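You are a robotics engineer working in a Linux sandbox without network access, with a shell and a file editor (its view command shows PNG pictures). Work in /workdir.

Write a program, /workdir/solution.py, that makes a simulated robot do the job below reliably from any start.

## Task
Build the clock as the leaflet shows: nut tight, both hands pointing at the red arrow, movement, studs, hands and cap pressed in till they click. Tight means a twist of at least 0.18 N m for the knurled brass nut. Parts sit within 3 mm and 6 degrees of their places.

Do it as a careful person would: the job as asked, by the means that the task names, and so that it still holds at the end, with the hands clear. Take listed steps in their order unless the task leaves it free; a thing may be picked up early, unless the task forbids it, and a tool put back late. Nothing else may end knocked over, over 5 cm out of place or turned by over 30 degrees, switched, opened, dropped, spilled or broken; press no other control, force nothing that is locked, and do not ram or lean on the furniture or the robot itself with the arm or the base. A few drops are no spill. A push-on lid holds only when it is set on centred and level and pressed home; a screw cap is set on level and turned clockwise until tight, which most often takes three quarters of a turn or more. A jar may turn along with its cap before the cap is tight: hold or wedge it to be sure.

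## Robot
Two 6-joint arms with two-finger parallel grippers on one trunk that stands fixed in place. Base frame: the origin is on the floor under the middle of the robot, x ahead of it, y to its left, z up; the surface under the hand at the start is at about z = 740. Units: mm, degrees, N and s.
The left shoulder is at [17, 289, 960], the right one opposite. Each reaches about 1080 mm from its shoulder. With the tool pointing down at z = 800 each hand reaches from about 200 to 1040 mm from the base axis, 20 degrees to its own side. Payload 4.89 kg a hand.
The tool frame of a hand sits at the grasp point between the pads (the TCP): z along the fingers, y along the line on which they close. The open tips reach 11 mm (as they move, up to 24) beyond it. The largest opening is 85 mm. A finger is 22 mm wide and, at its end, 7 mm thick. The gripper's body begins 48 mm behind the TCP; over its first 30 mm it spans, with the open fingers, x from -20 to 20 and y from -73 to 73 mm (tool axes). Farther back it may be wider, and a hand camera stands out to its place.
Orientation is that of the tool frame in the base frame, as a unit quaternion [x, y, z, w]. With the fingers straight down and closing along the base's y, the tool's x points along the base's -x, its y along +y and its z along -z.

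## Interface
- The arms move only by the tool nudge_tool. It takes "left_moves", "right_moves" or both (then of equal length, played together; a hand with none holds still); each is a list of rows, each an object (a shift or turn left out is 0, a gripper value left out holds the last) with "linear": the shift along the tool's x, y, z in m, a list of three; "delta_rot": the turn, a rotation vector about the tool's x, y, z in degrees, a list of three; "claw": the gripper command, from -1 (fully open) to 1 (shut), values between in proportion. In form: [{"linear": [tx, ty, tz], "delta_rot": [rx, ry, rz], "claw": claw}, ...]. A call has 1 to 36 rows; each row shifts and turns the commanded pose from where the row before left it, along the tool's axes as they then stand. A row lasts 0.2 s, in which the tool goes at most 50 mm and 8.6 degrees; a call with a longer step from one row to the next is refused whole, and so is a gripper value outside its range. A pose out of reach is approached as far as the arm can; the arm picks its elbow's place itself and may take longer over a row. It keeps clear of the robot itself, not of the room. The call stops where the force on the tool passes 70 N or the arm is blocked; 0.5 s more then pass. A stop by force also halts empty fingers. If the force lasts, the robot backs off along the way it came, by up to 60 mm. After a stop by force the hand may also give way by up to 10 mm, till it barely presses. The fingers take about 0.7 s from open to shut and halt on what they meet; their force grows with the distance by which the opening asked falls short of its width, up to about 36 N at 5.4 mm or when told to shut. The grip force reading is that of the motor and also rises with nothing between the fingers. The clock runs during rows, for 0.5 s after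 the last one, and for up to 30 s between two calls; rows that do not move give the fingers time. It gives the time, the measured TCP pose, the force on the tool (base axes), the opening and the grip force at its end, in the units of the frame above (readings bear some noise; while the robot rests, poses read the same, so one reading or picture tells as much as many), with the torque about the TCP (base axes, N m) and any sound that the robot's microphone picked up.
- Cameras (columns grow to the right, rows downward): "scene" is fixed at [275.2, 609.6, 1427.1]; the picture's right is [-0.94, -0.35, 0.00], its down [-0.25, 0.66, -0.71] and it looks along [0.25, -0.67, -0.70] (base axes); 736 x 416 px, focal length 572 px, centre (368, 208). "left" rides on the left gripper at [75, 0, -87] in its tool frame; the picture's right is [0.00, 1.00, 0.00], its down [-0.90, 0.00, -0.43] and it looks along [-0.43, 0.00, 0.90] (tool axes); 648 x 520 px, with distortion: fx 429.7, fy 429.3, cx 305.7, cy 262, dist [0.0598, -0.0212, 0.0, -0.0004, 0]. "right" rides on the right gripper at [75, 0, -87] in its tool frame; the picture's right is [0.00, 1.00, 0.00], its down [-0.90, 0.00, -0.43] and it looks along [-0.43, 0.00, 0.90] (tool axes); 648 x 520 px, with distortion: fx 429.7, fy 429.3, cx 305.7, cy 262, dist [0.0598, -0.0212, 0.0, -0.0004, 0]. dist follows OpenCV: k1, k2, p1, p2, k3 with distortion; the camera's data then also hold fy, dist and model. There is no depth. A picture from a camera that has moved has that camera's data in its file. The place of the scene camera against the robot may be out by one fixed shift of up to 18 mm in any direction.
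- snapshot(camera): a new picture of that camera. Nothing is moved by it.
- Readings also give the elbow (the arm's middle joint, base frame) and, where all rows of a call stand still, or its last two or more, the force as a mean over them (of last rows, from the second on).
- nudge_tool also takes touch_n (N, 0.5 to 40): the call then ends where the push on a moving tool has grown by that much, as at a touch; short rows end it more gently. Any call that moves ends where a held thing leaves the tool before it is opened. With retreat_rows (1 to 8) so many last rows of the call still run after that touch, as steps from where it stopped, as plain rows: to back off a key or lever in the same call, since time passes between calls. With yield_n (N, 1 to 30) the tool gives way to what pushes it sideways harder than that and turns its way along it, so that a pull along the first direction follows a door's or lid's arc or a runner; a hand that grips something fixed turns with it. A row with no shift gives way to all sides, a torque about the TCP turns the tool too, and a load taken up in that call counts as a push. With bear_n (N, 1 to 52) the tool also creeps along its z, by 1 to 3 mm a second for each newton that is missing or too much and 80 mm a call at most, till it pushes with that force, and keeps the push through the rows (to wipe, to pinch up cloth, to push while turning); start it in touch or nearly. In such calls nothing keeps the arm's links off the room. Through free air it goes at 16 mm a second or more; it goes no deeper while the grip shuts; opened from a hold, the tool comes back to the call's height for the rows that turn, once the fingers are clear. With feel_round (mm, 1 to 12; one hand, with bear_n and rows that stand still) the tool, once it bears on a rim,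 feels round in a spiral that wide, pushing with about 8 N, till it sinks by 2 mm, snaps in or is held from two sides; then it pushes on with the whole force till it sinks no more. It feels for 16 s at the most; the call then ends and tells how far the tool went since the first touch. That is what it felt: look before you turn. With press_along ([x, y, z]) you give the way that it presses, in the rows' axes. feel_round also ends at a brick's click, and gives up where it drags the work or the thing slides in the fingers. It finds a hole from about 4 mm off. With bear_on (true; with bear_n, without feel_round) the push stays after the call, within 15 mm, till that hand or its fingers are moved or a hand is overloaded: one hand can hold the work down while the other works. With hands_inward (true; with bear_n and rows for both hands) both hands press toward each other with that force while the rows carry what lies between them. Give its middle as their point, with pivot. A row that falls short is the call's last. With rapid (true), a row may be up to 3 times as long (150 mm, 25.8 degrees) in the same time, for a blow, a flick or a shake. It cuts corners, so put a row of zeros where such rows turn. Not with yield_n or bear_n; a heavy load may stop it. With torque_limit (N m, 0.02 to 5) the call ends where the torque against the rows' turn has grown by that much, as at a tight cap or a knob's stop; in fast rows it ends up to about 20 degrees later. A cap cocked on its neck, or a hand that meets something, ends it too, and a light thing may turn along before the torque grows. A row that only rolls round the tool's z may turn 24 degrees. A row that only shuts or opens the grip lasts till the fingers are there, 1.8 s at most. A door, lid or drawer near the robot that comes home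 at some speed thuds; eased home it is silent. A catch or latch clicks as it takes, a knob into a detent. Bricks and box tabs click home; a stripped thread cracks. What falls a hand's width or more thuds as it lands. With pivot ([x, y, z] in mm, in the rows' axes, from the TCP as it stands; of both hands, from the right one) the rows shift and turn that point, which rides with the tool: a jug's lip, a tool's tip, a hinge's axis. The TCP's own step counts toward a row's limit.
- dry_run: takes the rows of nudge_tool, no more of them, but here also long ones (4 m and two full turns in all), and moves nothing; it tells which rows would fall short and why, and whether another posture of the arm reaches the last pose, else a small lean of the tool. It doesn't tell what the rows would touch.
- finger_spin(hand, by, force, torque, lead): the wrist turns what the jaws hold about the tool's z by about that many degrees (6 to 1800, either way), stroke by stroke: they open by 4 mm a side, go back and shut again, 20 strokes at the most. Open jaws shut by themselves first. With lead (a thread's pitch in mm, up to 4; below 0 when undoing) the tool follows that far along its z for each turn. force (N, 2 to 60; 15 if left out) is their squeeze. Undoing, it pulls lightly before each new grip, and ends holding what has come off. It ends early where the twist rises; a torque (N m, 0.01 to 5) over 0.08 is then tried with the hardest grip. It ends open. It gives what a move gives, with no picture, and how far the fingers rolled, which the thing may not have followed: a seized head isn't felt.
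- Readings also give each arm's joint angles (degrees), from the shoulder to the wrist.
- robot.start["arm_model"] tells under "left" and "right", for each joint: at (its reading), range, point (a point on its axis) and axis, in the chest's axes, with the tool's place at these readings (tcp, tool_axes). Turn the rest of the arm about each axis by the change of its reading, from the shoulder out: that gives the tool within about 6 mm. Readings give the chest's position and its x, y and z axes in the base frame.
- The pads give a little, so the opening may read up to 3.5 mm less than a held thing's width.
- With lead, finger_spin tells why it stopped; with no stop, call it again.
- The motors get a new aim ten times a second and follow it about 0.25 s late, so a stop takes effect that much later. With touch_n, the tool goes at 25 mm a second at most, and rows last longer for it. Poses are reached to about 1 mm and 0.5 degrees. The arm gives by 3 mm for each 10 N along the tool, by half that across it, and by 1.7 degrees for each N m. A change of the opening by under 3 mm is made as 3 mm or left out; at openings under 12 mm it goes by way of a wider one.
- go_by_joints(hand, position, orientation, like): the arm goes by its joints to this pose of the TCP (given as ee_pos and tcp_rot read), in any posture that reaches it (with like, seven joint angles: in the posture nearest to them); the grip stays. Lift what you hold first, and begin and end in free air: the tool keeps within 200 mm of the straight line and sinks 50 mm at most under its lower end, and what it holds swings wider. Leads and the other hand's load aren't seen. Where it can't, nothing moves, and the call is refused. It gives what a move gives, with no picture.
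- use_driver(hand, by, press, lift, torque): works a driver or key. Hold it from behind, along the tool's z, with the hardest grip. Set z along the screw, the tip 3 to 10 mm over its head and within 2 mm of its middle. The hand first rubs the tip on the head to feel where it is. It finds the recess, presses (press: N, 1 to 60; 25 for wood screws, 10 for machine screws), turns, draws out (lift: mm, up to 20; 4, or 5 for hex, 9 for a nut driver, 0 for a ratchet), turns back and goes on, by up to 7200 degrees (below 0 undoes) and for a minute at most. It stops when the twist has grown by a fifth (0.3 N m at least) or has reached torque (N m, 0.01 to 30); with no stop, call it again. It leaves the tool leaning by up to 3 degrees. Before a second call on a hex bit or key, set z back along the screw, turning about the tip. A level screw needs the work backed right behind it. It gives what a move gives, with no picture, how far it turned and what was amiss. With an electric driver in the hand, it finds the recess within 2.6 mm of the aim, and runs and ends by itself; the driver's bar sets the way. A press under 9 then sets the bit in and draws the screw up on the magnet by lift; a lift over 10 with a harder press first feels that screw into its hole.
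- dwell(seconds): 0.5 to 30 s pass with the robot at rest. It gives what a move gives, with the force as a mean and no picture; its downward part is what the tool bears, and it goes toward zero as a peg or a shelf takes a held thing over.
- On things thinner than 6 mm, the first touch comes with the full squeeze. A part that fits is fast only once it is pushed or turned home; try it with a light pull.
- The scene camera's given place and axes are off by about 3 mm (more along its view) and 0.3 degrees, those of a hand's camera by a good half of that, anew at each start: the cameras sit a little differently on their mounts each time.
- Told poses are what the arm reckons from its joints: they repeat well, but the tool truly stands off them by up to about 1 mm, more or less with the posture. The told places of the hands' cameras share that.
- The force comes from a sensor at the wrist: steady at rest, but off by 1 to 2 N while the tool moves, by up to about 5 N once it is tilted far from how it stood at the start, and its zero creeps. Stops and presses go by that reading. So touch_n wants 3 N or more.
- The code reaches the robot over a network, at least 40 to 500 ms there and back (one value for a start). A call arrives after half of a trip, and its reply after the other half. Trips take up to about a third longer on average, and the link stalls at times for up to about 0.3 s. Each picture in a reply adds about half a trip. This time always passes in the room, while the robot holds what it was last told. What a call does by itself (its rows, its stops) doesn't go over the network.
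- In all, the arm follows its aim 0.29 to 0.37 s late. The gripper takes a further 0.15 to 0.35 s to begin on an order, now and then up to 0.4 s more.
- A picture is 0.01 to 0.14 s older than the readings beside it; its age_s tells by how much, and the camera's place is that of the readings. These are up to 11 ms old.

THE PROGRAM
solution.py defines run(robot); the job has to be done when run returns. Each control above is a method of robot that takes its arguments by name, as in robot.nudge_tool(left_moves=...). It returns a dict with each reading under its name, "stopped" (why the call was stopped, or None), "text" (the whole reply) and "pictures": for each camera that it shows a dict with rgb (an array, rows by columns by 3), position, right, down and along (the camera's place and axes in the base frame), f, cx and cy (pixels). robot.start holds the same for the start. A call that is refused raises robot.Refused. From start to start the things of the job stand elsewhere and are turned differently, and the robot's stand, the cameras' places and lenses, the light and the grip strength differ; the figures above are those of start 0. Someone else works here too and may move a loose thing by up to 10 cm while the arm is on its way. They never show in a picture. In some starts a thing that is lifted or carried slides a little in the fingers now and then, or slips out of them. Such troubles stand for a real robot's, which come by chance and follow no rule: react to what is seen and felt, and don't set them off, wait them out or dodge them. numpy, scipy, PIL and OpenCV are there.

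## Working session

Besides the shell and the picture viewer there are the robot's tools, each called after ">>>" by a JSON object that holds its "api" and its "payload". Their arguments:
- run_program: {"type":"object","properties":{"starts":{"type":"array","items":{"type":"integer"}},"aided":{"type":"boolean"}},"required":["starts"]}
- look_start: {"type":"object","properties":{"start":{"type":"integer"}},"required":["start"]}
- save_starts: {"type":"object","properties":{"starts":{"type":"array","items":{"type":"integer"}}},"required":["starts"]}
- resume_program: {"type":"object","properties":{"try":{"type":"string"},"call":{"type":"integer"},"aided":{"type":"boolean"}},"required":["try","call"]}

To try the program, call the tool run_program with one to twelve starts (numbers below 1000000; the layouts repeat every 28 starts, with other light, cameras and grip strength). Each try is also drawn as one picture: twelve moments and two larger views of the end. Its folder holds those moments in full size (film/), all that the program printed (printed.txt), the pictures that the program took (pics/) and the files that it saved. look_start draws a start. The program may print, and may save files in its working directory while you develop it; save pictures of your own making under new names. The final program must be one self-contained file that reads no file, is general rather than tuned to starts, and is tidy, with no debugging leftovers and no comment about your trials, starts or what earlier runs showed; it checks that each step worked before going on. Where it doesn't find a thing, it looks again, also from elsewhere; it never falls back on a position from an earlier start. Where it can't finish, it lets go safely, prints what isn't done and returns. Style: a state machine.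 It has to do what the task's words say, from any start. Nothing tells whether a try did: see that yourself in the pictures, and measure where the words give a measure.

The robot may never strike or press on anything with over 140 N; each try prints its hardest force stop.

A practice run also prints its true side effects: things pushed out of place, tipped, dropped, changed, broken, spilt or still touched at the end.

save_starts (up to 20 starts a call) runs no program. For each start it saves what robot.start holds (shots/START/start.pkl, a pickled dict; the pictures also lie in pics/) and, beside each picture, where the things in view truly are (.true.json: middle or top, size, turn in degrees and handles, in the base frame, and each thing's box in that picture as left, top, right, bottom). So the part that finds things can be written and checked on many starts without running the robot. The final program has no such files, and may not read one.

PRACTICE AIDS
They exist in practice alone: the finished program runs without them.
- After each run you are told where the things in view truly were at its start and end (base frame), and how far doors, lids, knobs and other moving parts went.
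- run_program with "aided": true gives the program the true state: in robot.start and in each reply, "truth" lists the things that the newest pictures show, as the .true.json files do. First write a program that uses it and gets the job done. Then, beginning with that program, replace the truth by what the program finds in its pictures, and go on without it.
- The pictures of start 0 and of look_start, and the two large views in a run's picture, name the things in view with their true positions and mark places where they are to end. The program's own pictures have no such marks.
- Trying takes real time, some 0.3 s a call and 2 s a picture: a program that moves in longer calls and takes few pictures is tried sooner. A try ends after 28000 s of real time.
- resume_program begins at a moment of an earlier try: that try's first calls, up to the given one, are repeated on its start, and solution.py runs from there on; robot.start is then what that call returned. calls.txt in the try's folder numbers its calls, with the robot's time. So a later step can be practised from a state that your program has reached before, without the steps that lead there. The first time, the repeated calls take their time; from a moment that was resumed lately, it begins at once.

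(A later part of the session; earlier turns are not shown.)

View /workdir/v/m.png

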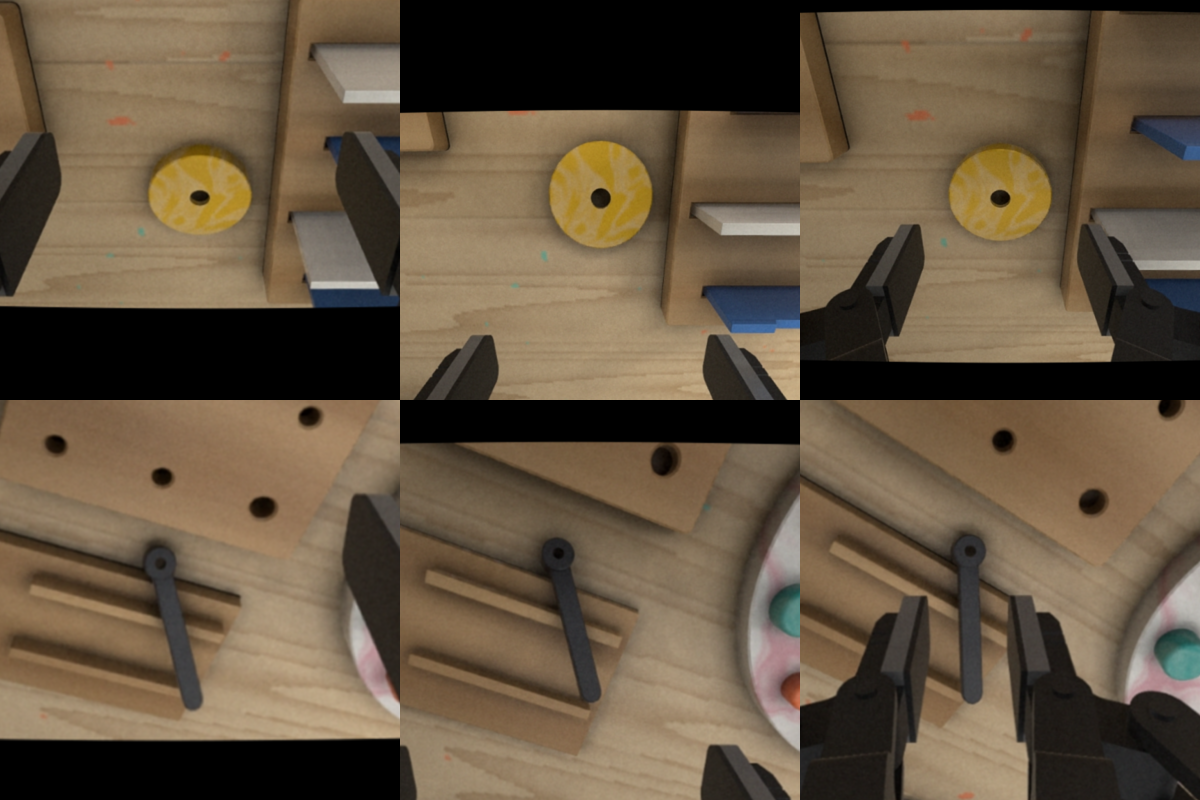

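```bash
cd /workdir && wc -l src/* && cat src/g_job.py
```

```text
   339 src/a_geometry.py
   348 src/b_vision.py
   136 src/c_dial.py
   297 src/d_bench.py
   259 src/e_motion.py
   317 src/f_plans.py
   498 src/g_job.py
    59 src/z_dev.py
  2253 total


# ---------------------------------------------------------------- the job

PARK = {"left": pose((400.0, 560.0, 1020.0), tool_axes(0)), "right": pose((330.0, -420.0, 1100.0), tool_axes(0))}
LOOKOUTS = ((400.0, 240.0, -15.0), (560.0, 240.0, -12.0), (710.0, 370.0, -5.0), (690.0, 165.0, -5.0))   # x, y, lean
THREAD_PITCH, TIGHT, AIMED_TWIST = 1.5, 0.18, 0.27
PUSHES = (14.0, 21.0, 30.0)
EMPTY_GAP, WEAK_GRIP = 1.3, 36.0
CLEAR_RISE = 55.0
TRIES_PER_STEP = 20


class State(Enum):
    SURVEY = auto()
    CALIBRATE = auto()
    CHOOSE = auto()
    LOOK = auto()
    PICK = auto()
    HAND_OVER = auto()
    SET_ASIDE = auto()
    DRAG = auto()
    SET_IN = auto()
    TIGHTEN = auto()
    CHECK = auto()
    PRESS = auto()
    INSPECT = auto()
    RECOVER = auto()
    FINISH = auto()
    DONE = auto()


class Job:
    """The state machine. Each state has a method of its name, which returns the next state."""

    def __init__(self, robot):
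        self.rig, self.bench = Rig(robot), Bench()
        self.planner = Planner(self.rig, self.bench)
        self.uncalibrated = list(HANDS)
        self.surveys, self.tries = 0, dict.fromkeys(LEAFLET + [None], 0)
        self.views, self.part, self.grasp = [], None, None
        self.hand, self.held, self.held_gap = HANDS[0], None, 0.0
        self.unchecked, self.clicks_before = False, 0
        self.faults = []

    def run(self):
        state = State.SURVEY
        while state is not State.DONE:
            if state in (State.CHOOSE, State.RECOVER):
                self.tries[self.step] += 1
                state = state if self.tries[self.step] <= TRIES_PER_STEP else State.FINISH
            try:
                state = getattr(self, state.name.lower())()
            except Trouble as trouble:
                print(f"{self.step or 'inspection'}: {trouble}")
                state = State.DONE if state is State.FINISH else State.RECOVER

    @property
    def step(self):
        return next((step for step in LEAFLET if step not in self.bench.done), None)

    @property
    def clicked(self):
        return self.rig.clicks > self.clicks_before

    # ------------------------------------------------------------ finding things

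    def survey(self):
        """Both hands look over their halves of the table, from other places each time."""
        outward = (0.0, -35.0, 25.0)[self.surveys % 3]
        self.surveys += 1
        self.views = []
        self.park(self.hand, OTHER[self.hand])
        for x, y, lean in LOOKOUTS:
            axes = tool_axes(0, lean)
            self.rig.travel({hand: pose((x, SIDE[hand] * (y + outward), 1130.0) - axes @ CAMERA_PLACE, axes)
                             for hand in HANDS}, self.bench.solids(), gap=FULL_GAP)
            self.views += [self.rig.snapshot(hand) for hand in HANDS]
        self.go("right", pose((590.0, 0.0, 1040.0), tool_axes(0, -12)))
        self.views.append(self.rig.snapshot("right"))
        self.find_dial(self.views)
        if self.uncalibrated:
            return State.CALIBRATE
        self.views += self.look_at_dial()
        self.bench.take_stock(self.views)
        return State.CHOOSE

    def calibrate(self):
        """Measures how each hand's camera sits on its mount, from the dial's holes."""
        top = carry(self.bench.dial, DIAL_HEIGHT * Z)
        while self.uncalibrated:
            hand, views = self.uncalibrated[-1], []
            outward = self.rig.arms[hand].outward(top) / 2
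            for yaw, lean, distance in ((-45, 0, 250), (0, 18, 230), (45, 0, 250)):
                axes = tool_axes(outward + yaw, lean)
                self.go(hand, pose(top - axes @ (distance * CAMERA_AXIS + CAMERA_PLACE), axes))
                views.append(self.rig.snapshot(hand))
            self.find_dial(views)
            fix = mount_error(self.bench.dial, views)
            if fix is None:
                raise Trouble(f"the {hand} camera doesn't show the dial's holes well")
            self.rig.mount[self.uncalibrated.pop()] = fix
            self.views += views
        for view in self.views:
            view.correct(self.rig.mount[view.hand])
        self.find_dial(self.views[-6:])
        self.bench.take_stock(self.views)
        return State.CHOOSE

    def choose(self):
        """Settles which hand goes for which part. One that isn't in sight may have fallen into its seat."""
        if self.step is None:
            return State.INSPECT
        if not self.unchecked:
            self.grasp = self.planner.errand(self.step)
            stuck = (part for part in self.bench.loose
                     if part.kind is self.step.kind and not (part.examined and self.bench.at_spindle(part)))
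            self.part = self.grasp.part if self.grasp else next(stuck, None)
            if self.part is not None:
                self.hand = self.grasp.hand if self.grasp else nearer_hand(self.part.middle)
                return State.DRAG if self.part.examined and not self.grasp else State.LOOK
            if self.tries[self.step] <= 2:
                raise Trouble("none is in sight that can be grasped")
        return State.TIGHTEN if self.step.kind is NUT else State.PRESS

    def look(self):
        """Takes two close pictures of the part, and plans the grasp anew from them."""
        hand, part = self.hand, self.part
        self.views = []
        for slant in (42.0, 8.0):
            tool = self.planner.viewpoint(hand, part.middle, slant, 175.0, [part])
            if tool is not None:
                self.go(hand, tool, FULL_GAP)
                self.views.append(self.rig.snapshot(hand))
        found = self.bench.look_closer(part, self.views) if self.views else part
        if found is None:
            raise Trouble(f"the {part.kind.name} isn't where it was seen")
        self.bench.refresh(found, self.views)
        grasp = self.planner.grasp(hand, self.step, found)
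        if not (grasp and self.grasp) or grasp.cost > self.grasp.cost + 15 or self.bench.topmost(found) is not found:
            return State.CHOOSE
        self.grasp = grasp
        return State.PICK

    # ------------------------------------------------------------ moving parts

    def pick(self):
        """Checks from just above that the part is still there, grasps it and lifts it."""
        hand, grasp, rig = self.hand, self.grasp, self.rig
        self.go(hand, shifted(grasp.tool, STAND_OFF * Z), grasp.opening)
        part = self.bench.adjust(grasp.part, self.views + [rig.snapshot(hand)])
        self.bench.misses.append(grasp.part)
        if part.misfit > GOOD_FIT + 0.1 and self.bench.times_missed(grasp.part) < 3:
            raise Trouble(f"the {part.kind.name} doesn't lie as it was seen")
        tool = part.pose @ inverse(grasp.part.pose) @ grasp.tool
        rig.slide(hand, shifted(tool, 30 * Z))
        if grasp.thin:
            short = rig.touch(hand, shifted(tool, -4 * Z), 3.5, 2.5) - 4
        else:
            short = rig.touch(hand, tool)
        any_hold = grasp.use is Use.SET_ASIDE
        if short > (8 if any_hold else 2.5):
            raise Trouble(f"the fingers met something {short:.0f} mm too early")
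        if rig.readings["stopped"] and not grasp.thin:
            rig.rise(hand, 0.8)
        narrowest, widest = (EMPTY_GAP, grasp.opening - 1) if any_hold else (grasp.width - 3.6, grasp.width + 2.5)
        if not narrowest < rig.grip(hand, 0.0) < widest:
            raise Trouble(f"the fingers closed to {rig.gap(hand):.0f} mm, not to {grasp.width:.0f} mm")
        self.bench.taken = self.bench.misses.pop()
        self.bench.loose.remove(grasp.part)
        self.held, self.held_gap = held_by(rig.tool(hand), part), rig.gap(hand)
        rig.rise(hand, STAND_OFF)
        self.check_hold()
        return {Use.SET_IN: State.SET_IN, Use.PASS_ON: State.HAND_OVER, Use.SET_ASIDE: State.SET_ASIDE}[grasp.use]

    def hand_over(self):
        """The other hand takes the part by its top, so that it can set it in from above."""
        giver, taker, kind, rig = self.hand, OTHER[self.hand], self.held.kind, self.rig
        meeting = self.planner.meeting(giver, self.step, self.held)
        if meeting is None:
            return State.SET_ASIDE
        giving, taking = meeting
        planned = Part(kind, giving @ self.held.pose)
        self.go(giver, giving)
        rig.travel({taker: shifted(taking, 110 * planned.axis)}, self.bench.solids(), gap=kind.width + 16)
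        rig.slide(taker, shifted(taking, STAND_OFF * planned.axis))
        self.check_hold()
        part = self.held_part_in(rig.snapshot(taker))
        short = rig.touch(taker, part.pose @ inverse(planned.pose) @ taking, 6.0)
        if short > 2.5 or not -3.6 < rig.grip(taker, 0.0) - kind.width < 2.5:
            rig.grip(taker, kind.width + 16)
            rig.slide(taker, shifted(taking, 110 * planned.axis))
            raise Trouble("the other hand didn't get hold of it")
        rig.grip(giver, self.held_gap + 14)
        self.hand, self.held, self.held_gap = taker, held_by(rig.tool(taker), part), rig.gap(taker)
        rig.slide(taker, shifted(rig.aim[taker], 40 * planned.axis), 20.0)
        rig.follow({hand: straight(rig.aim[hand], rig.aim[hand] @ pose(-45 * Z)) for hand in HANDS})
        self.park(giver)
        self.check_hold()
        return State.SET_IN

    def set_aside(self):
        """Puts the held part down on a free spot, where it is easier to get at."""
        hand, rig = self.hand, self.rig
        tool = self.planner.free_spot(hand, self.held)
        self.go(hand, shifted(tool, 40 * Z))
        self.check_hold()
        rig.touch(hand, shifted(tool, -6 * Z), 4.0, 4.0)
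        if self.held.kind in (HOUR, MINUTE) and abs(self.held.axis[1]) > 0.5:
            # It is held by its faces, so it stands on its edge: it is tipped to fall flat.
            tips = carry(rig.aim[hand], tip_reach(self.held_gap) * Z)
            rig.slide(hand, moved_by(rig.aim[hand], tips, np.r_[10 * Z, 35 * tool[:3, 0]]))
        self.bench.loose.append(Part(self.held.kind, rig.tool(hand) @ self.held.pose))
        self.let_go()
        return State.CHOOSE

    def drag(self):
        """Draws a part that can't be grasped where it lies into the open, with the finger tips on its top."""
        hand, rig = self.hand, self.rig
        self.bench.misses.append(self.part)
        tool, way = self.planner.dragging(hand, self.part)
        self.go(hand, shifted(tool, STAND_OFF * Z), 0.0)
        rig.slide(hand, shifted(tool, 25 * Z))
        rig.touch(hand, shifted(tool, -(self.part.kind.middle + 3) * Z), 4.0, 2.5)
        if rig.readings["stopped"]:
            bearing_down = shifted(rig.aim[hand], -4 * ARM_GIVE * Z)
            rig.slide(hand, bearing_down)
            rig.slide(hand, shifted(bearing_down, way), 5.0, touch_n=10.0)
        rig.rise(hand, CLEAR_RISE)
        return State.SURVEY

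    def set_in(self):
        """Lowers the held part into its seat, and pushes it home if it is one that clicks."""
        hand, step, rig = self.hand, self.step, self.rig
        kind, self.clicks_before = step.kind, rig.clicks
        for width in (2.0, 3.5, 5.0):
            seat = self.sight_seat()
            if seat is None:
                return State.SET_ASIDE
            above = shifted(seat, (step.entry + 8) * Z)
            rig.follow({hand: straight(rig.aim[hand], above, 20.0) + [above]})
            self.check_hold()
            proud = max(0.0, tip_reach(kind.width) - self.held.pose[2, 3]) if kind is WASHER else 0.0
            goal = shifted(seat, (BUSH_TOP - NUT.seat if kind is NUT else proud) * Z)
            rig.touch(hand, shifted(goal, -6 * Z), 7.0, 2.5)
            self.check_hold()
            if kind in (HOUR, MINUTE):
                self.aim_blade(self.held_part_in(rig.snapshot(hand)))
            if 2.5 < rig.height_over(hand, goal) < step.entry + 5:
                rig.feel_in(hand, PUSHES[1] if kind.clicks else 9.0, width)
            if kind is NUT and rig.height_over(hand, goal) < -4:
                # Upside down, the nut slides over its thread; passing it on turns it over.
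                rig.rise(hand, step.entry + 25)
                self.held = self.held.turned_over()
                return State.HAND_OVER
            if kind.clicks and rig.height_over(hand, goal) < 4:
                self.push_home()
            if self.clicked or rig.height_over(hand, goal) < 3.5:
                self.unchecked = True
                self.let_go()
                return State.TIGHTEN if kind is NUT else State.CHECK
            rig.rise(hand, step.entry + 10)
        raise Trouble("it doesn't go into its seat")

    def tighten(self):
        """Runs the nut down its thread stroke by stroke, and then turns it on while reading the twist."""
        rig = self.rig
        left = self.feel_top()
        if not -2 < left < BUSH_TOP - NUT.seat + 3:
            self.unchecked = False
            raise Trouble("it isn't on its thread")
        hand = self.hand
        rig.rise(hand, 3.0)
        for _ in range(16):
            ahead = self.take_nut(left)
            before, pushed = rig.tool(hand)[2, 3], rig.aim[hand] @ pose(1.5 * Z)
            stiff = rig.follow({hand: [pushed] * 2 + screwed(pushed, ahead, THREAD_PITCH * (left > 1))}, torque_limit=0.12)
            left -= before - rig.tool(hand)[2, 3]
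            if stiff and left > 3.5:
                rig.follow({hand: screwed(rig.aim[hand], rig.arms[hand].roll_range(rig.angles(hand))[0])})
            elif stiff and self.twist_nut():
                self.let_go()
                return State.PRESS
        raise Trouble("it doesn't get tight")

    # ------------------------------------------------------------ checking

    def check(self):
        """A part is done if it has clicked, where it should, and shows in its seat. A loose blade is aimed again."""
        step, view = self.step, self.rig.snapshot(self.hand)
        self.locate_dial(view)
        part = self.bench.in_seat(step, [view])
        if part is not None and (self.clicked or not step.kind.clicks):
            return self.accept()
        if part is not None and step.kind in (HOUR, MINUTE) and abs(self.bench.askew(part)) > 2.5:
            self.rig.touch(self.hand, shifted(self.rig.aim[self.hand], (2 - CLEAR_RISE) * Z))
            self.rig.grip(self.hand, 0.0)
            self.aim_blade(part)
            self.let_go()
        return State.PRESS

    def press(self):
        """Feels with the finger tips how high the part sits, and presses one that clicks home."""
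        step, rig = self.step, self.rig
        high = self.feel_top()
        if step.kind.clicks and -2 < high < min(step.entry, 8.0) - 1:
            before = rig.tool(self.hand)
            self.clicks_before = rig.clicks
            self.push_home()
            high += rig.height_over(self.hand, before)
        rig.rise(self.hand, CLEAR_RISE)
        if not -min(2.5, step.kind.middle) < high < 1.5:
            self.unchecked = False
            raise Trouble(f"the finger tips find its seat {high:+.0f} mm off its height")
        return self.accept()

    def inspect(self):
        """Looks the finished clock over; studs or a cap that are missing are set in again."""
        views = self.look_at_dial()
        for step in LEAFLET:
            if step.kind.pin or step.kind is CAP:
                if self.bench.in_seat(step, views) is None:
                    self.bench.done.remove(step)
                    self.unchecked = True
                    return State.CHOOSE
        for kind in (HOUR, MINUTE):
            askew = abs(self.bench.askew(self.bench.fit_seat(Step(kind), views)))
            if askew > 6:
                self.faults.append(f"the {kind.name} is {askew:.0f} degrees off the arrow")
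        return State.FINISH

    def recover(self):
        """Gets the hands clear, puts down what is still held, and starts over from a new survey."""
        self.get_clear()
        return State.SURVEY

    def finish(self):
        """Leaves the hands empty and clear of the clock, and tells what isn't done."""
        missing = [str(step) for step in LEAFLET if step not in self.bench.done] + self.faults
        print("Not done: " + ", ".join(missing) if missing else "The clock is built.")
        self.get_clear()
        self.park(*HANDS)
        return State.DONE

    # ------------------------------------------------------------ shared moves

    def park(self, *hands):
        for hand in hands:
            if row_count(self.rig.aim[hand], PARK[hand]) > 0.5:
                self.rig.travel({hand: PARK[hand]}, self.bench.solids())

    def go(self, hand, goal, gap=None):
        """Takes a hand to a pose through free air, once the other one is out of the way."""
        self.park(OTHER[hand])
        self.rig.travel({hand: goal}, self.bench.solids(), self.held.points if self.held else [0 * Z], gap)

    def get_clear(self):
        """Raises the hands. A held part is set aside, or left on the spindle, where it might lift the clock."""
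        rig = self.rig
        self.held_gap = rig.gap(self.hand)
        if self.held is not None:
            part = Part(self.held.kind, rig.tool(self.hand) @ self.held.pose)
            if self.held_gap < EMPTY_GAP or part.kind is not MOVEMENT and self.bench.at_spindle(part):
                self.held = None
        for hand in HANDS:
            rig.forget_aim(hand)
            if rig.aim[hand][2, 3] < TRAVEL_HEIGHT - 10:
                if self.held is None and rig.squeeze(hand) > 3:
                    rig.grip(hand, rig.gap(hand) + 8)
                rig.rise(hand, min(60.0, TRAVEL_HEIGHT - rig.aim[hand][2, 3]))
        if self.held is not None:
            self.set_aside()

    def check_hold(self):
        if self.rig.gap(self.hand) < EMPTY_GAP:
            raise Trouble("it slipped out of the fingers")
        if abs(self.rig.gap(self.hand) - self.held_gap) > 1.5:
            raise Trouble("it has shifted in the fingers")

    def let_go(self):
        self.rig.grip(self.hand, max(self.rig.gap(self.hand), self.held.kind.width if self.held else 0) + 10)
        self.held = None
        self.rig.rise(self.hand, CLEAR_RISE)

    def accept(self):
        seat = self.step.seat(self.bench.dial)
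        self.bench.loose = [part for part in self.bench.loose if np.linalg.norm(part.pose[:3, 3] - seat[:3, 3]) > 6]
        self.bench.done.append(self.step)
        self.unchecked = False
        return State.CHOOSE

    def find_dial(self, views):
        dial = find_dial(views, self.bench.filled, self.bench.dial)
        if dial is None:
            raise Trouble("the dial isn't in sight")
        self.bench.dial = dial

    def look_at_dial(self):
        """Takes pictures of the whole dial from two sides, and finds it anew in them."""
        top, views = carry(self.bench.dial, DIAL_HEIGHT * Z), []
        hand = nearer_hand(top)
        for yaw in (-40, 40):
            axes = tool_axes(self.rig.arms[hand].outward(top) / 2 + yaw)
            self.go(hand, pose(top - axes @ (280 * CAMERA_AXIS + CAMERA_PLACE), axes), FULL_GAP)
            views.append(self.rig.snapshot(hand))
        self.find_dial(views)
        return views

    def locate_dial(self, view):
        """Corrects the dial's pose from a close view, and tells whether it shows there."""
        for slack in (3.0, 7.0):
            dial = refine_dial(self.bench.dial, [view], self.bench.filled, slack)
            if dial is not None:
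                self.bench.dial = dial
                return True
        return False

    def held_part_in(self, view):
        """The held part where the view shows it, as it may have slid or turned in the fingers."""
        tool = self.rig.tool(self.hand)
        part = Part(self.held.kind, tool @ self.held.pose)
        fingers = [] if view.hand == self.hand else [carry(tool, piece) for piece in finger_pieces(self.rig.gap(self.hand))]
        return self.bench.fit_held(part, view, tool, fingers)

    def sight_seat(self):
        """From over the seat, measures the dial and the held part; gives the tool's pose for seating it."""
        hand, step, rig = self.hand, self.step, self.rig
        for height in (HOVER, HOVER + 15, HOVER + 60):
            planned = self.planner.seat(hand, step, self.held, (step.kind.width + 10,))
            if planned is None:
                return None
            aside = 45 * planned[:3, 1] * np.sign(-planned[0, 1] or 1) if step.kind in (NUT, MINUTE) else 0 * Z
            self.go(hand, shifted(planned, (step.entry + height) * Z + aside))
            self.check_hold()
            view = rig.snapshot(hand)
            if self.locate_dial(view):
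                self.held = Part(step.kind, inverse(view.tool) @ self.held_part_in(view).pose)
                seat = seating(step, self.bench.dial, self.held, planned)
                if row_count(planned, seat) < 3:
                    return seat
        raise Trouble("the dial isn't where it was")

    def push_home(self):
        """Pushes harder and harder, till the part clicks."""
        for force in PUSHES:
            if not self.clicked:
                self.rig.push(self.hand, force)

    def aim_blade(self, part):
        """Turns a clock hand that is held on the spindle till it points at the arrow."""
        hand, rig, askew = self.hand, self.rig, self.bench.askew(part)
        if abs(askew) > 1.5:
            rig.slide(hand, moved_by(rig.aim[hand], part.pose[:3, 3], np.r_[0, 0, 0, -askew * Z]))

    def feel_top(self):
        """How far over its proper height the finger tips meet the top of the step's part."""
        step, rig = self.step, self.rig
        self.hand, tool = self.planner.pressing(step, self.hand)
        self.go(self.hand, shifted(tool, 50 * Z), step.kind.straddle)
        before = self.bench.dial
        self.locate_dial(rig.snapshot(self.hand))
        tool = self.bench.dial @ inverse(before) @ tool
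        rig.slide(self.hand, shifted(tool, 25 * Z))
        return rig.touch(self.hand, shifted(tool, -4 * Z), 4.0) - 4

    def take_nut(self, left):
        """Winds the open hand back and grips the nut, which has so far left to go; gives the roll ahead."""
        hand, rig = self.hand, self.rig
        rig.grip(hand, NUT.width + 10)
        level = NUT.seat + max(left, 0.0) + 2.5 + tip_reach(NUT.width)
        start = pose(carry(self.bench.dial, level * Z), frame(-Z, rig.aim[hand][:3, 0]))
        back, ahead = rig.arms[hand].roll_range(rig.angles(hand))
        rig.follow({hand: straight(rig.aim[hand], start, 10.0) + screwed(start, back)})
        if abs(rig.grip(hand, 0.0) - NUT.width) > 3.6:
            raise Trouble("the fingers don't find the nut")
        return ahead - back

    def twist_nut(self):
        """Turns the seated nut on in small steps, bearing down so that the dial holds; tells whether it is tight."""
        hand, rig = self.hand, self.rig
        self.take_nut(0.0)
        rig.slide(hand, rig.aim[hand] @ pose(2.5 * Z))
        zero = rig.twist(hand)
        slowly = [rig.aim[hand] @ pose(axes=turn(Z, angle)) for angle in range(2, 73, 2)]
        tight = bool(rig.follow({hand: slowly}, torque_limit=TIGHT + 0.02))
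        for _ in range(10):
            rig.follow({hand: [rig.aim[hand] @ pose(axes=turn(Z, 4))] * 3})
            tight = tight or rig.twist(hand) - zero > TIGHT
            if rig.twist(hand) - zero > AIMED_TWIST:
                return True
        if rig.squeeze(hand) < WEAK_GRIP:
            # The pads slip on the knurl before that, and drag the nut farthest in one quick sweep.
            rig.follow({hand: screwed(rig.aim[hand], min(180.0, rig.arms[hand].roll_range(rig.angles(hand))[1]))})
        return tight


def run(robot):
    Job(robot).run()
```

```bash
cd /workdir && cat src/f_plans.py
```

```text
# ---------------------------------------------------------------- grasps and other plans

PITCHES = (0, 10, -10, 20, -20)
HOVER, STAND_OFF = 32.0, 45.0
TABLE_MIDDLE, FARTHEST_ACROSS = (560.0, 0.0), 330.0
WRIST_HEIGHT = 240.0
WRIST_ROOM = {"left": (-260.0, 600.0), "right": (-400.0, 330.0)}    # in y, between the parked arm and the wall


class Use(Enum):
    SET_IN = auto()
    PASS_ON = auto()
    SET_ASIDE = auto()


@dataclass
class Grasp:
    use: Use
    tool: np.ndarray
    width: float
    cost: float
    thin: bool = False      # the finger tips have to go right down to what the part lies on
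    opening: float = 0.0
    hand: str = None
    part: Part = None


def nearer_hand(place):
    return "left" if place[1] > 0 else "right"


def tool_at(tips, approach, closing, width):
    """The tool's pose when its finger tips hold this width on either side of a point."""
    return pose(tips - approach * tip_reach(width), np.column_stack([np.cross(closing, approach), closing, approach]))


def tool_on_top(part, closing, pitch, level, width, corner=7.0):
    """The tool along the part's axis, or pitched with the tips' low corner so far beside it, down to a level."""
    approach = turn(closing, pitch) @ -part.axis
    across = np.cross(closing, approach)
    low = -np.sign(across @ part.axis) * across if pitch else 0 * X
    tips = carry(part.pose, level * Z) + corner * (low - (low @ part.axis) * part.axis) - FINGER_HALF_WIDTH * low
    return tool_at(tips, approach, closing, width)


def closings(part):
    """The level lines on which the fingers may close on a part."""
    if part.kind in (HOUR, MINUTE):
        return [part.pose[:3, 1], -part.pose[:3, 1]]
    if 15 < part.tilt < 165:
        return [sign * unit(np.cross(part.axis, Z)) for sign in (1, -1)]
    return list(carry(pose(axes=part.pose[:3, :3]), [heading(a) for a in range(0, 360, 15)]))


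def span(points, line):
    """The middle and the width of the points along a line."""
    along = points @ line
    return (along.max() + along.min()) / 2, along.max() - along.min()


def setting_grasps(part):
    """Grasps from the part's top, with which it can go straight into the clock unless it leans on something."""
    kind = part.kind
    use, detour = (Use.SET_ASIDE, 40) if part.tilt > 6 and not kind.pin else (Use.SET_IN, 0)
    pitches = (0,) if kind in (WASHER, NUT) else PITCHES if part.tilt < 15 else PITCHES + (30, -30)
    for closing, pitch, (rank, level) in itertools.product(closings(part), pitches, enumerate(kind.tips)):
        tool = tool_on_top(part, closing, pitch, level, kind.width)
        if angle_between(tool[:3, 2], -Z) < 34:
            for offset in (0,) if pitch else (0, 4, -4):
                cost = detour + 0.3 * abs(pitch) + 0.6 * abs(offset) + 8 * rank
                yield Grasp(use, tool @ pose(offset * X), kind.width, cost, kind.top - level < 3.5)


def passing_grasps(part):
    """Grasps by the foot of a part that lies or stands on its head, which leave its top to the other hand."""
    kind = part.kind
    if kind.handle is None:
        return
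    if 75 < part.tilt < 122:
        closing = unit(np.cross(Z, part.axis))
        approach = np.cross(closing, part.axis)
        width = kind.pin or span(part.pieces[0], closing)[1]
        depth = part.middle[2] - part.points[:, 2].min() - 1.5
        for share in (1.0, 0.7):
            tips = carry(part.pose, (kind.handle - FINGER_HALF_WIDTH) * Z) + share * depth * approach
            yield Grasp(Use.PASS_ON, tool_at(tips, approach, closing, width), width, 18 - 3 * share)
    elif part.tilt > 165:
        width = kind.pin or kind.width
        for closing, offset in itertools.product(closings(part), (0, 5, -5)):
            tool = tool_at(carry(part.pose, kind.handle * Z), part.axis, closing, width)
            yield Grasp(Use.PASS_ON, tool @ pose(offset * X), width, 15 + 0.4 * abs(offset))


def shifting_grasps(part):
    """Grasps from straight above, good only for putting the part down elsewhere."""
    square = closings(part)
    if part.kind in (HOUR, MINUTE):
        square = [sign * np.cross(Z, heading(bearing(part.pose[:3, 0]))) for sign in (1, -1)]
    lines = [(unit(closing * (1, 1, 0)), part.pieces[0], 0) for closing in square]
    if 15 < part.tilt < 165 and part.kind is not MOVEMENT:
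        lines += [(turn(Z, angle) @ square[0], part.points, 12 if angle % 90 else 2)
                  for angle in range(0, 360, 15) if angle % 180]
    for (closing, points, skew_cost), offset, rise in itertools.product(lines, (0, 4, -4, 8, -8), (1.5, 4, 9, 14)):
        centre, width = span(points, closing)
        tips = part.middle + closing * (centre - part.middle @ closing)
        tips[2] = part.pieces[0][:, 2].min() + rise
        if tips[2] < part.middle[2] - 1:
            tool = tool_at(tips, -Z, closing, width) @ pose(offset * X)
            yield Grasp(Use.SET_ASIDE, tool, width, 40 + 0.5 * abs(offset) + rise + skew_cost)
    if part.kind in (HOUR, MINUTE):
        _, length = span(part.kind.pieces[1], X)
        for (closing, *_), along in itertools.product(lines[:2], np.arange(22, length, 7)):
            _, width = span(part.pieces[1], closing)
            tool = tool_at(carry(part.pose, (along, 0, 1.0)), -Z, closing, width)
            yield Grasp(Use.SET_ASIDE, tool, width, 40 + along / 3, True)


def room(tool, gaps, solids):
    """The least room beside the fingers at these openings, or -1 if they touch something."""
    points = carry(tool, np.vstack([gripper_points(round(gap)) for gap in gaps]))
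    return clearance(points + 5 * Z, solids, 5.0) if clearance(points, solids, 1.0) > 0.45 else -1.0


def held_by(tool, part):
    """The part in tool axes, as the pads centre and square it."""
    held = Part(part.kind, inverse(tool) @ part.pose)
    if abs(held.axis[1]) > 0.5:
        return held
    axes = frame(held.axis * (1, 0, 1), held.pose[:3, 0])
    return Part(part.kind, pose(held.middle * (1, 0, 1) - axes[:, 2] * part.kind.middle, axes))


def seating(step, dial, held, tool):
    """The pose nearest to the tool's that has the held part in its seat."""
    seat = step.seat(dial)
    if not step.kind.keyed:
        seat = pose(seat[:3, 3], frame(Z, (tool @ held.pose)[:3, 0]))
    return seat @ inverse(held.pose)


class Planner:
    """Works out poses for the hands from what is known of the table."""

    def __init__(self, rig, bench):
        self.rig, self.bench = rig, bench

    def awkwardness(self, hand, tool):
        """Grows with the wrist's turn from where it is and from the middle of its range, and as it leaves its room."""
        outward = heading(self.rig.arms[hand].outward(tool[:3, 3]))
        turning = angle_between(tool[:3, 0], self.rig.aim[hand][:3, 0]) + angle_between(tool[:3, 0], -outward)
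        wrist = carry(tool, -WRIST_HEIGHT * Z)[1]
        return turning / 120 + abs(wrist - np.clip(wrist, *WRIST_ROOM[hand])) / 2

    def best(self, hand, options, rise):
        """Of (cost, tool) options, the cheapest that the hand reaches, there and so much higher."""
        for _, tool in sorted(options, key=lambda option: option[0] + self.awkwardness(hand, option[1])):
            if self.rig.arms[hand].reaches(tool, shifted(tool, rise * Z)):
                return tool
        return None

    def viewpoint(self, hand, point, slant, height, without=()):
        """A pose from which the camera looks down on the point at this slant, with little in between."""
        solids, options = self.bench.solids(without), []
        near = point + block((-6, 6), (-6, 6), (-4, 2))
        for yaw in range(0, 360, 20):
            eye = point + height * (Z - np.tan(np.radians(slant)) * heading(yaw))
            tool = pose(eye - tool_axes(yaw) @ CAMERA_PLACE, tool_axes(yaw))
            if clearance(carry(tool, gripper_points(FULL_GAP)), solids, 15.0) >= 15:
                hidden = np.any([solid.crossed(eye, near) for solid in solids
                                 if solid.clearance(near, 50.0) < 50] + [near[:, 0] < 0], axis=0)
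                options.append((5 * hidden.mean(), tool))
        return self.best(hand, options, 20.0)

    def seat(self, hand, step, held, gaps=()):
        """The tool's pose with the held part in its seat; with gaps, one that leaves the fingers room."""
        solids, options = self.bench.solids() if gaps else [], []
        for spin in (0,) if step.kind.keyed else range(0, 360, 15):
            tool = step.seat(self.bench.dial) @ pose(axes=turn(Z, spin)) @ inverse(held.pose)
            spare = clearance(carry(shifted(tool, 8 * Z), gripper_points(round(max(gaps)))), solids, 7.0) if gaps else 7
            options.append((7 - spare, tool))
        return self.best(hand, options, 65.0)

    def taking(self, hand, step, part, giver):
        """How the hand takes a part by its top from the giver's tool, so that it can set it in."""
        kind, across = part.kind, unit(np.cross(part.axis, giver[:3, 1]))
        level = kind.tips[0] if kind.handle is None else max(kind.tips[0], kind.handle + 3.5)
        for pitch in PITCHES:
            options = []
            for roll in (0, 180) + ((25, -25, 155, -155) if kind.keyed else ()):
                tool = tool_on_top(part, turn(part.axis, roll) @ across, pitch, level, kind.width)
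                angles = self.rig.arms[hand].solve(tool)
                if angles is not None and self.rig.arms[hand].reaches(shifted(tool, STAND_OFF * part.axis)):
                    options.append((abs(angles[5]) + 60 * bool(roll % 180), tool))
            for _, tool in sorted(options, key=lambda option: option[0]):
                if self.seat(hand, step, held_by(tool, part)) is not None:
                    return tool
        return None

    def meeting(self, hand, step, held):
        """The poses of the giving and the taking tool: in a V for a lying part, else face to face."""
        side = SIDE[hand]
        if abs(held.axis[2]) < 0.5:
            place, axes = np.array([520.0, 0.0, 860.0]), frame(-side * Y - Z, side * Y - Z)
        else:
            place, axes = np.array([520.0, -40 * side, 915.0]), frame(heading(-40 * side) - 0.18 * Z, -Z)
        giver = pose(place - axes @ held.middle, axes)
        taker = self.taking(OTHER[hand], step, Part(held.kind, giver @ held.pose), giver)
        return (giver, taker) if taker is not None and self.rig.arms[hand].reaches(giver) else None

    def grasp(self, hand, step, part):
        """The best grasp on a loose part for this step; on a part of another kind, one for setting it aside."""
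        solids = [solid for solid in self.bench.solids([part]) if solid.clearance(part.points, 140.0) < 140]
        grasps = list(shifting_grasps(part))
        if step.kind is part.kind:
            grasps += list(setting_grasps(part)) + list(passing_grasps(part))
        missed = self.bench.times_missed(part)      # then it is tried in other ways, by turns
        margins = (5.0, 3.5, 2.0) + ((12.0,) if missed else ())
        for grasp in grasps:
            grasp.cost += self.awkwardness(hand, grasp.tool) + 60 * (missed % 2 and grasp.use is not Use.SET_ASIDE)
        best, leads_on = None, {}
        for grasp in sorted(grasps, key=lambda grasp: grasp.cost):
            if best is not None and grasp.cost >= best.cost:
                break
            widest = max(grasp.width, part.kind.width - 5 if grasp.use is Use.PASS_ON and part.tilt < 165 else 0)
            spare, margin = max((min(room(grasp.tool, (widest + 2 * margin, grasp.width), solids), margin), margin)
                                for margin in margins)
            grasp.opening = widest + 2 * margin
            grasp.cost += 0.3 * (5 - spare) ** 2 + 30 * max(0.0, 1.5 - spare)
            if spare < 0.5 or best is not None and grasp.cost >= best.cost:
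                continue
            held = held_by(grasp.tool, part)
            key = (grasp.use, *held.pose[:3, (0, 2) if part.kind.keyed else (2,)].round(2).ravel())
            if leads_on.get(key, True) and self.rig.arms[hand].reaches(grasp.tool, shifted(grasp.tool, 60 * Z)):
                if key not in leads_on and grasp.use is not Use.SET_ASIDE:
                    follow_up = self.seat if grasp.use is Use.SET_IN else self.meeting
                    leads_on[key] = follow_up(hand, step, held) is not None
                if leads_on.get(key, True):
                    best, grasp.hand, grasp.part = grasp, hand, part
        return best

    def fetching(self, step, part):
        """The best grasp of either hand on the part."""
        near = nearer_hand(part.middle)
        grasps = [self.grasp(near, step, part)]
        poor = grasps[0] is None or grasps[0].cost > (20 if grasps[0].use is Use.PASS_ON else 8)
        if poor and abs(part.middle[1]) < FARTHEST_ACROSS:
            grasps.append(self.grasp(OTHER[near], step, part))
        return min(filter(None, grasps), key=lambda grasp: grasp.cost + 4 * (grasp.hand != near), default=None)

    def errand(self, step):
        """The grasp on the part to go for next: one for the step, or one that is in the way."""
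        bench = self.bench
        wanted = sorted((part for part in bench.loose if part.kind is step.kind),
                        key=lambda part: (part.tilt > 15, level_distance(part.middle, bench.dial[:3, 3])))
        grasps = []
        for part in list(filter(bench.on_dial, bench.loose)) or map(bench.topmost, wanted):
            grasps.append(self.fetching(step, part))
            if grasps[-1] is not None and grasps[-1].use is not Use.SET_ASIDE and grasps[-1].cost < 35:
                return grasps[-1]
        if not any(grasps):
            grasps = [self.fetching(step, other) for other in bench.loose for part in wanted
                      if other is not part and level_distance(other.middle, part.middle) < other.kind.size + 35]
        return min(filter(None, grasps), key=lambda grasp: grasp.cost, default=None)

    def dragging(self, hand, part):
        """The tool's pose with the shut finger tips on top of a part, and the shift that draws it into the open."""
        solids, points = self.bench.solids([part]), part.points
        beside = [solid for solid in solids if solid.high[2] > points[:, 2].min() + 3]
        top = np.r_[part.middle[:2], part.pieces[0][:, 2].max()]

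        def drawback(way):
            spare = sum(min(solid.clearance(points + share * way, 60.0) for solid in beside) for share in (0.2, 0.5, 1))
            return 0.4 * level_distance(top + way, TABLE_MIDDLE) - spare

        for way in sorted((40 * heading(a) for a in range(0, 360, 20)), key=drawback)[:6]:
            options = []
            for yaw, lean, offset in itertools.product(range(0, 360, 30), (0, 20), (0, 7, -7)):
                tool = pose(top, tool_axes(yaw, lean)) @ pose((offset, 0, -tip_reach(0)))
                if all(room(shifted(tool, share * way + 4 * Z * bool(lean)), (0,), solids) > 0 for share in (0, 0.5, 1)):
                    options.append((lean / 4 + abs(offset) / 3, tool))
            tool = self.best(hand, options, 60.0)
            if tool is not None:
                return tool, way
        raise Trouble(f"the fingers can't get at the {part.kind.name}")

    def pressing(self, step, first_hand):
        """The hand and the tool's pose at which the finger tips rest on top of the step's part in its seat."""
        part = Part(step.kind, step.seat(self.bench.dial))
        for pitch, hand in itertools.product(PITCHES, (first_hand, OTHER[first_hand])):
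            tools = [tool_on_top(part, closing, pitch, step.kind.top, step.kind.straddle, 0.0) for closing in closings(part)]
            tool = self.best(hand, [(0.0, tool) for tool in tools], 50.0)
            if tool is not None:
                return hand, tool
        raise Trouble("no hand reaches its seat")

    def free_spot(self, hand, held):
        """The tool's pose that sets the held part on bare table, clear of all else and in reach of both hands."""
        solids, start = self.bench.solids(), self.rig.aim[hand][:3, 3]
        places = sorted(block(range(400, 801, 20), range(-340, 341, 20), (TABLE,)),
                        key=lambda place: level_distance(place, start) + 0.5 * level_distance(place, TABLE_MIDDLE))
        for spare, place in itertools.product((45.0, 28.0), places):
            radius = held.kind.size + spare
            if all(solid.clearance(place[None], radius) >= radius for solid in solids) and self.bench.is_bare(place, radius):
                options, outward = [], heading(self.rig.arms[hand].outward(place))
                for yaw in range(0, 360, 15):
                    axes = tool_axes(yaw)
                    part = Part(held.kind, pose(axes=axes) @ held.pose)
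                    lowest = min(part.points[:, 2].min(), -tip_reach(self.rig.gap(hand)))
                    way = 1 if part.tilt > 75 else -1
                    options.append((-4 * way * part.axis @ outward,
                                    pose(place - part.middle * (1, 1, 0) - lowest * Z, axes)))
                tool = self.best(hand, options, 60.0)
                if tool is not None:
                    return tool
        raise Trouble("there is no free spot on the table")
```

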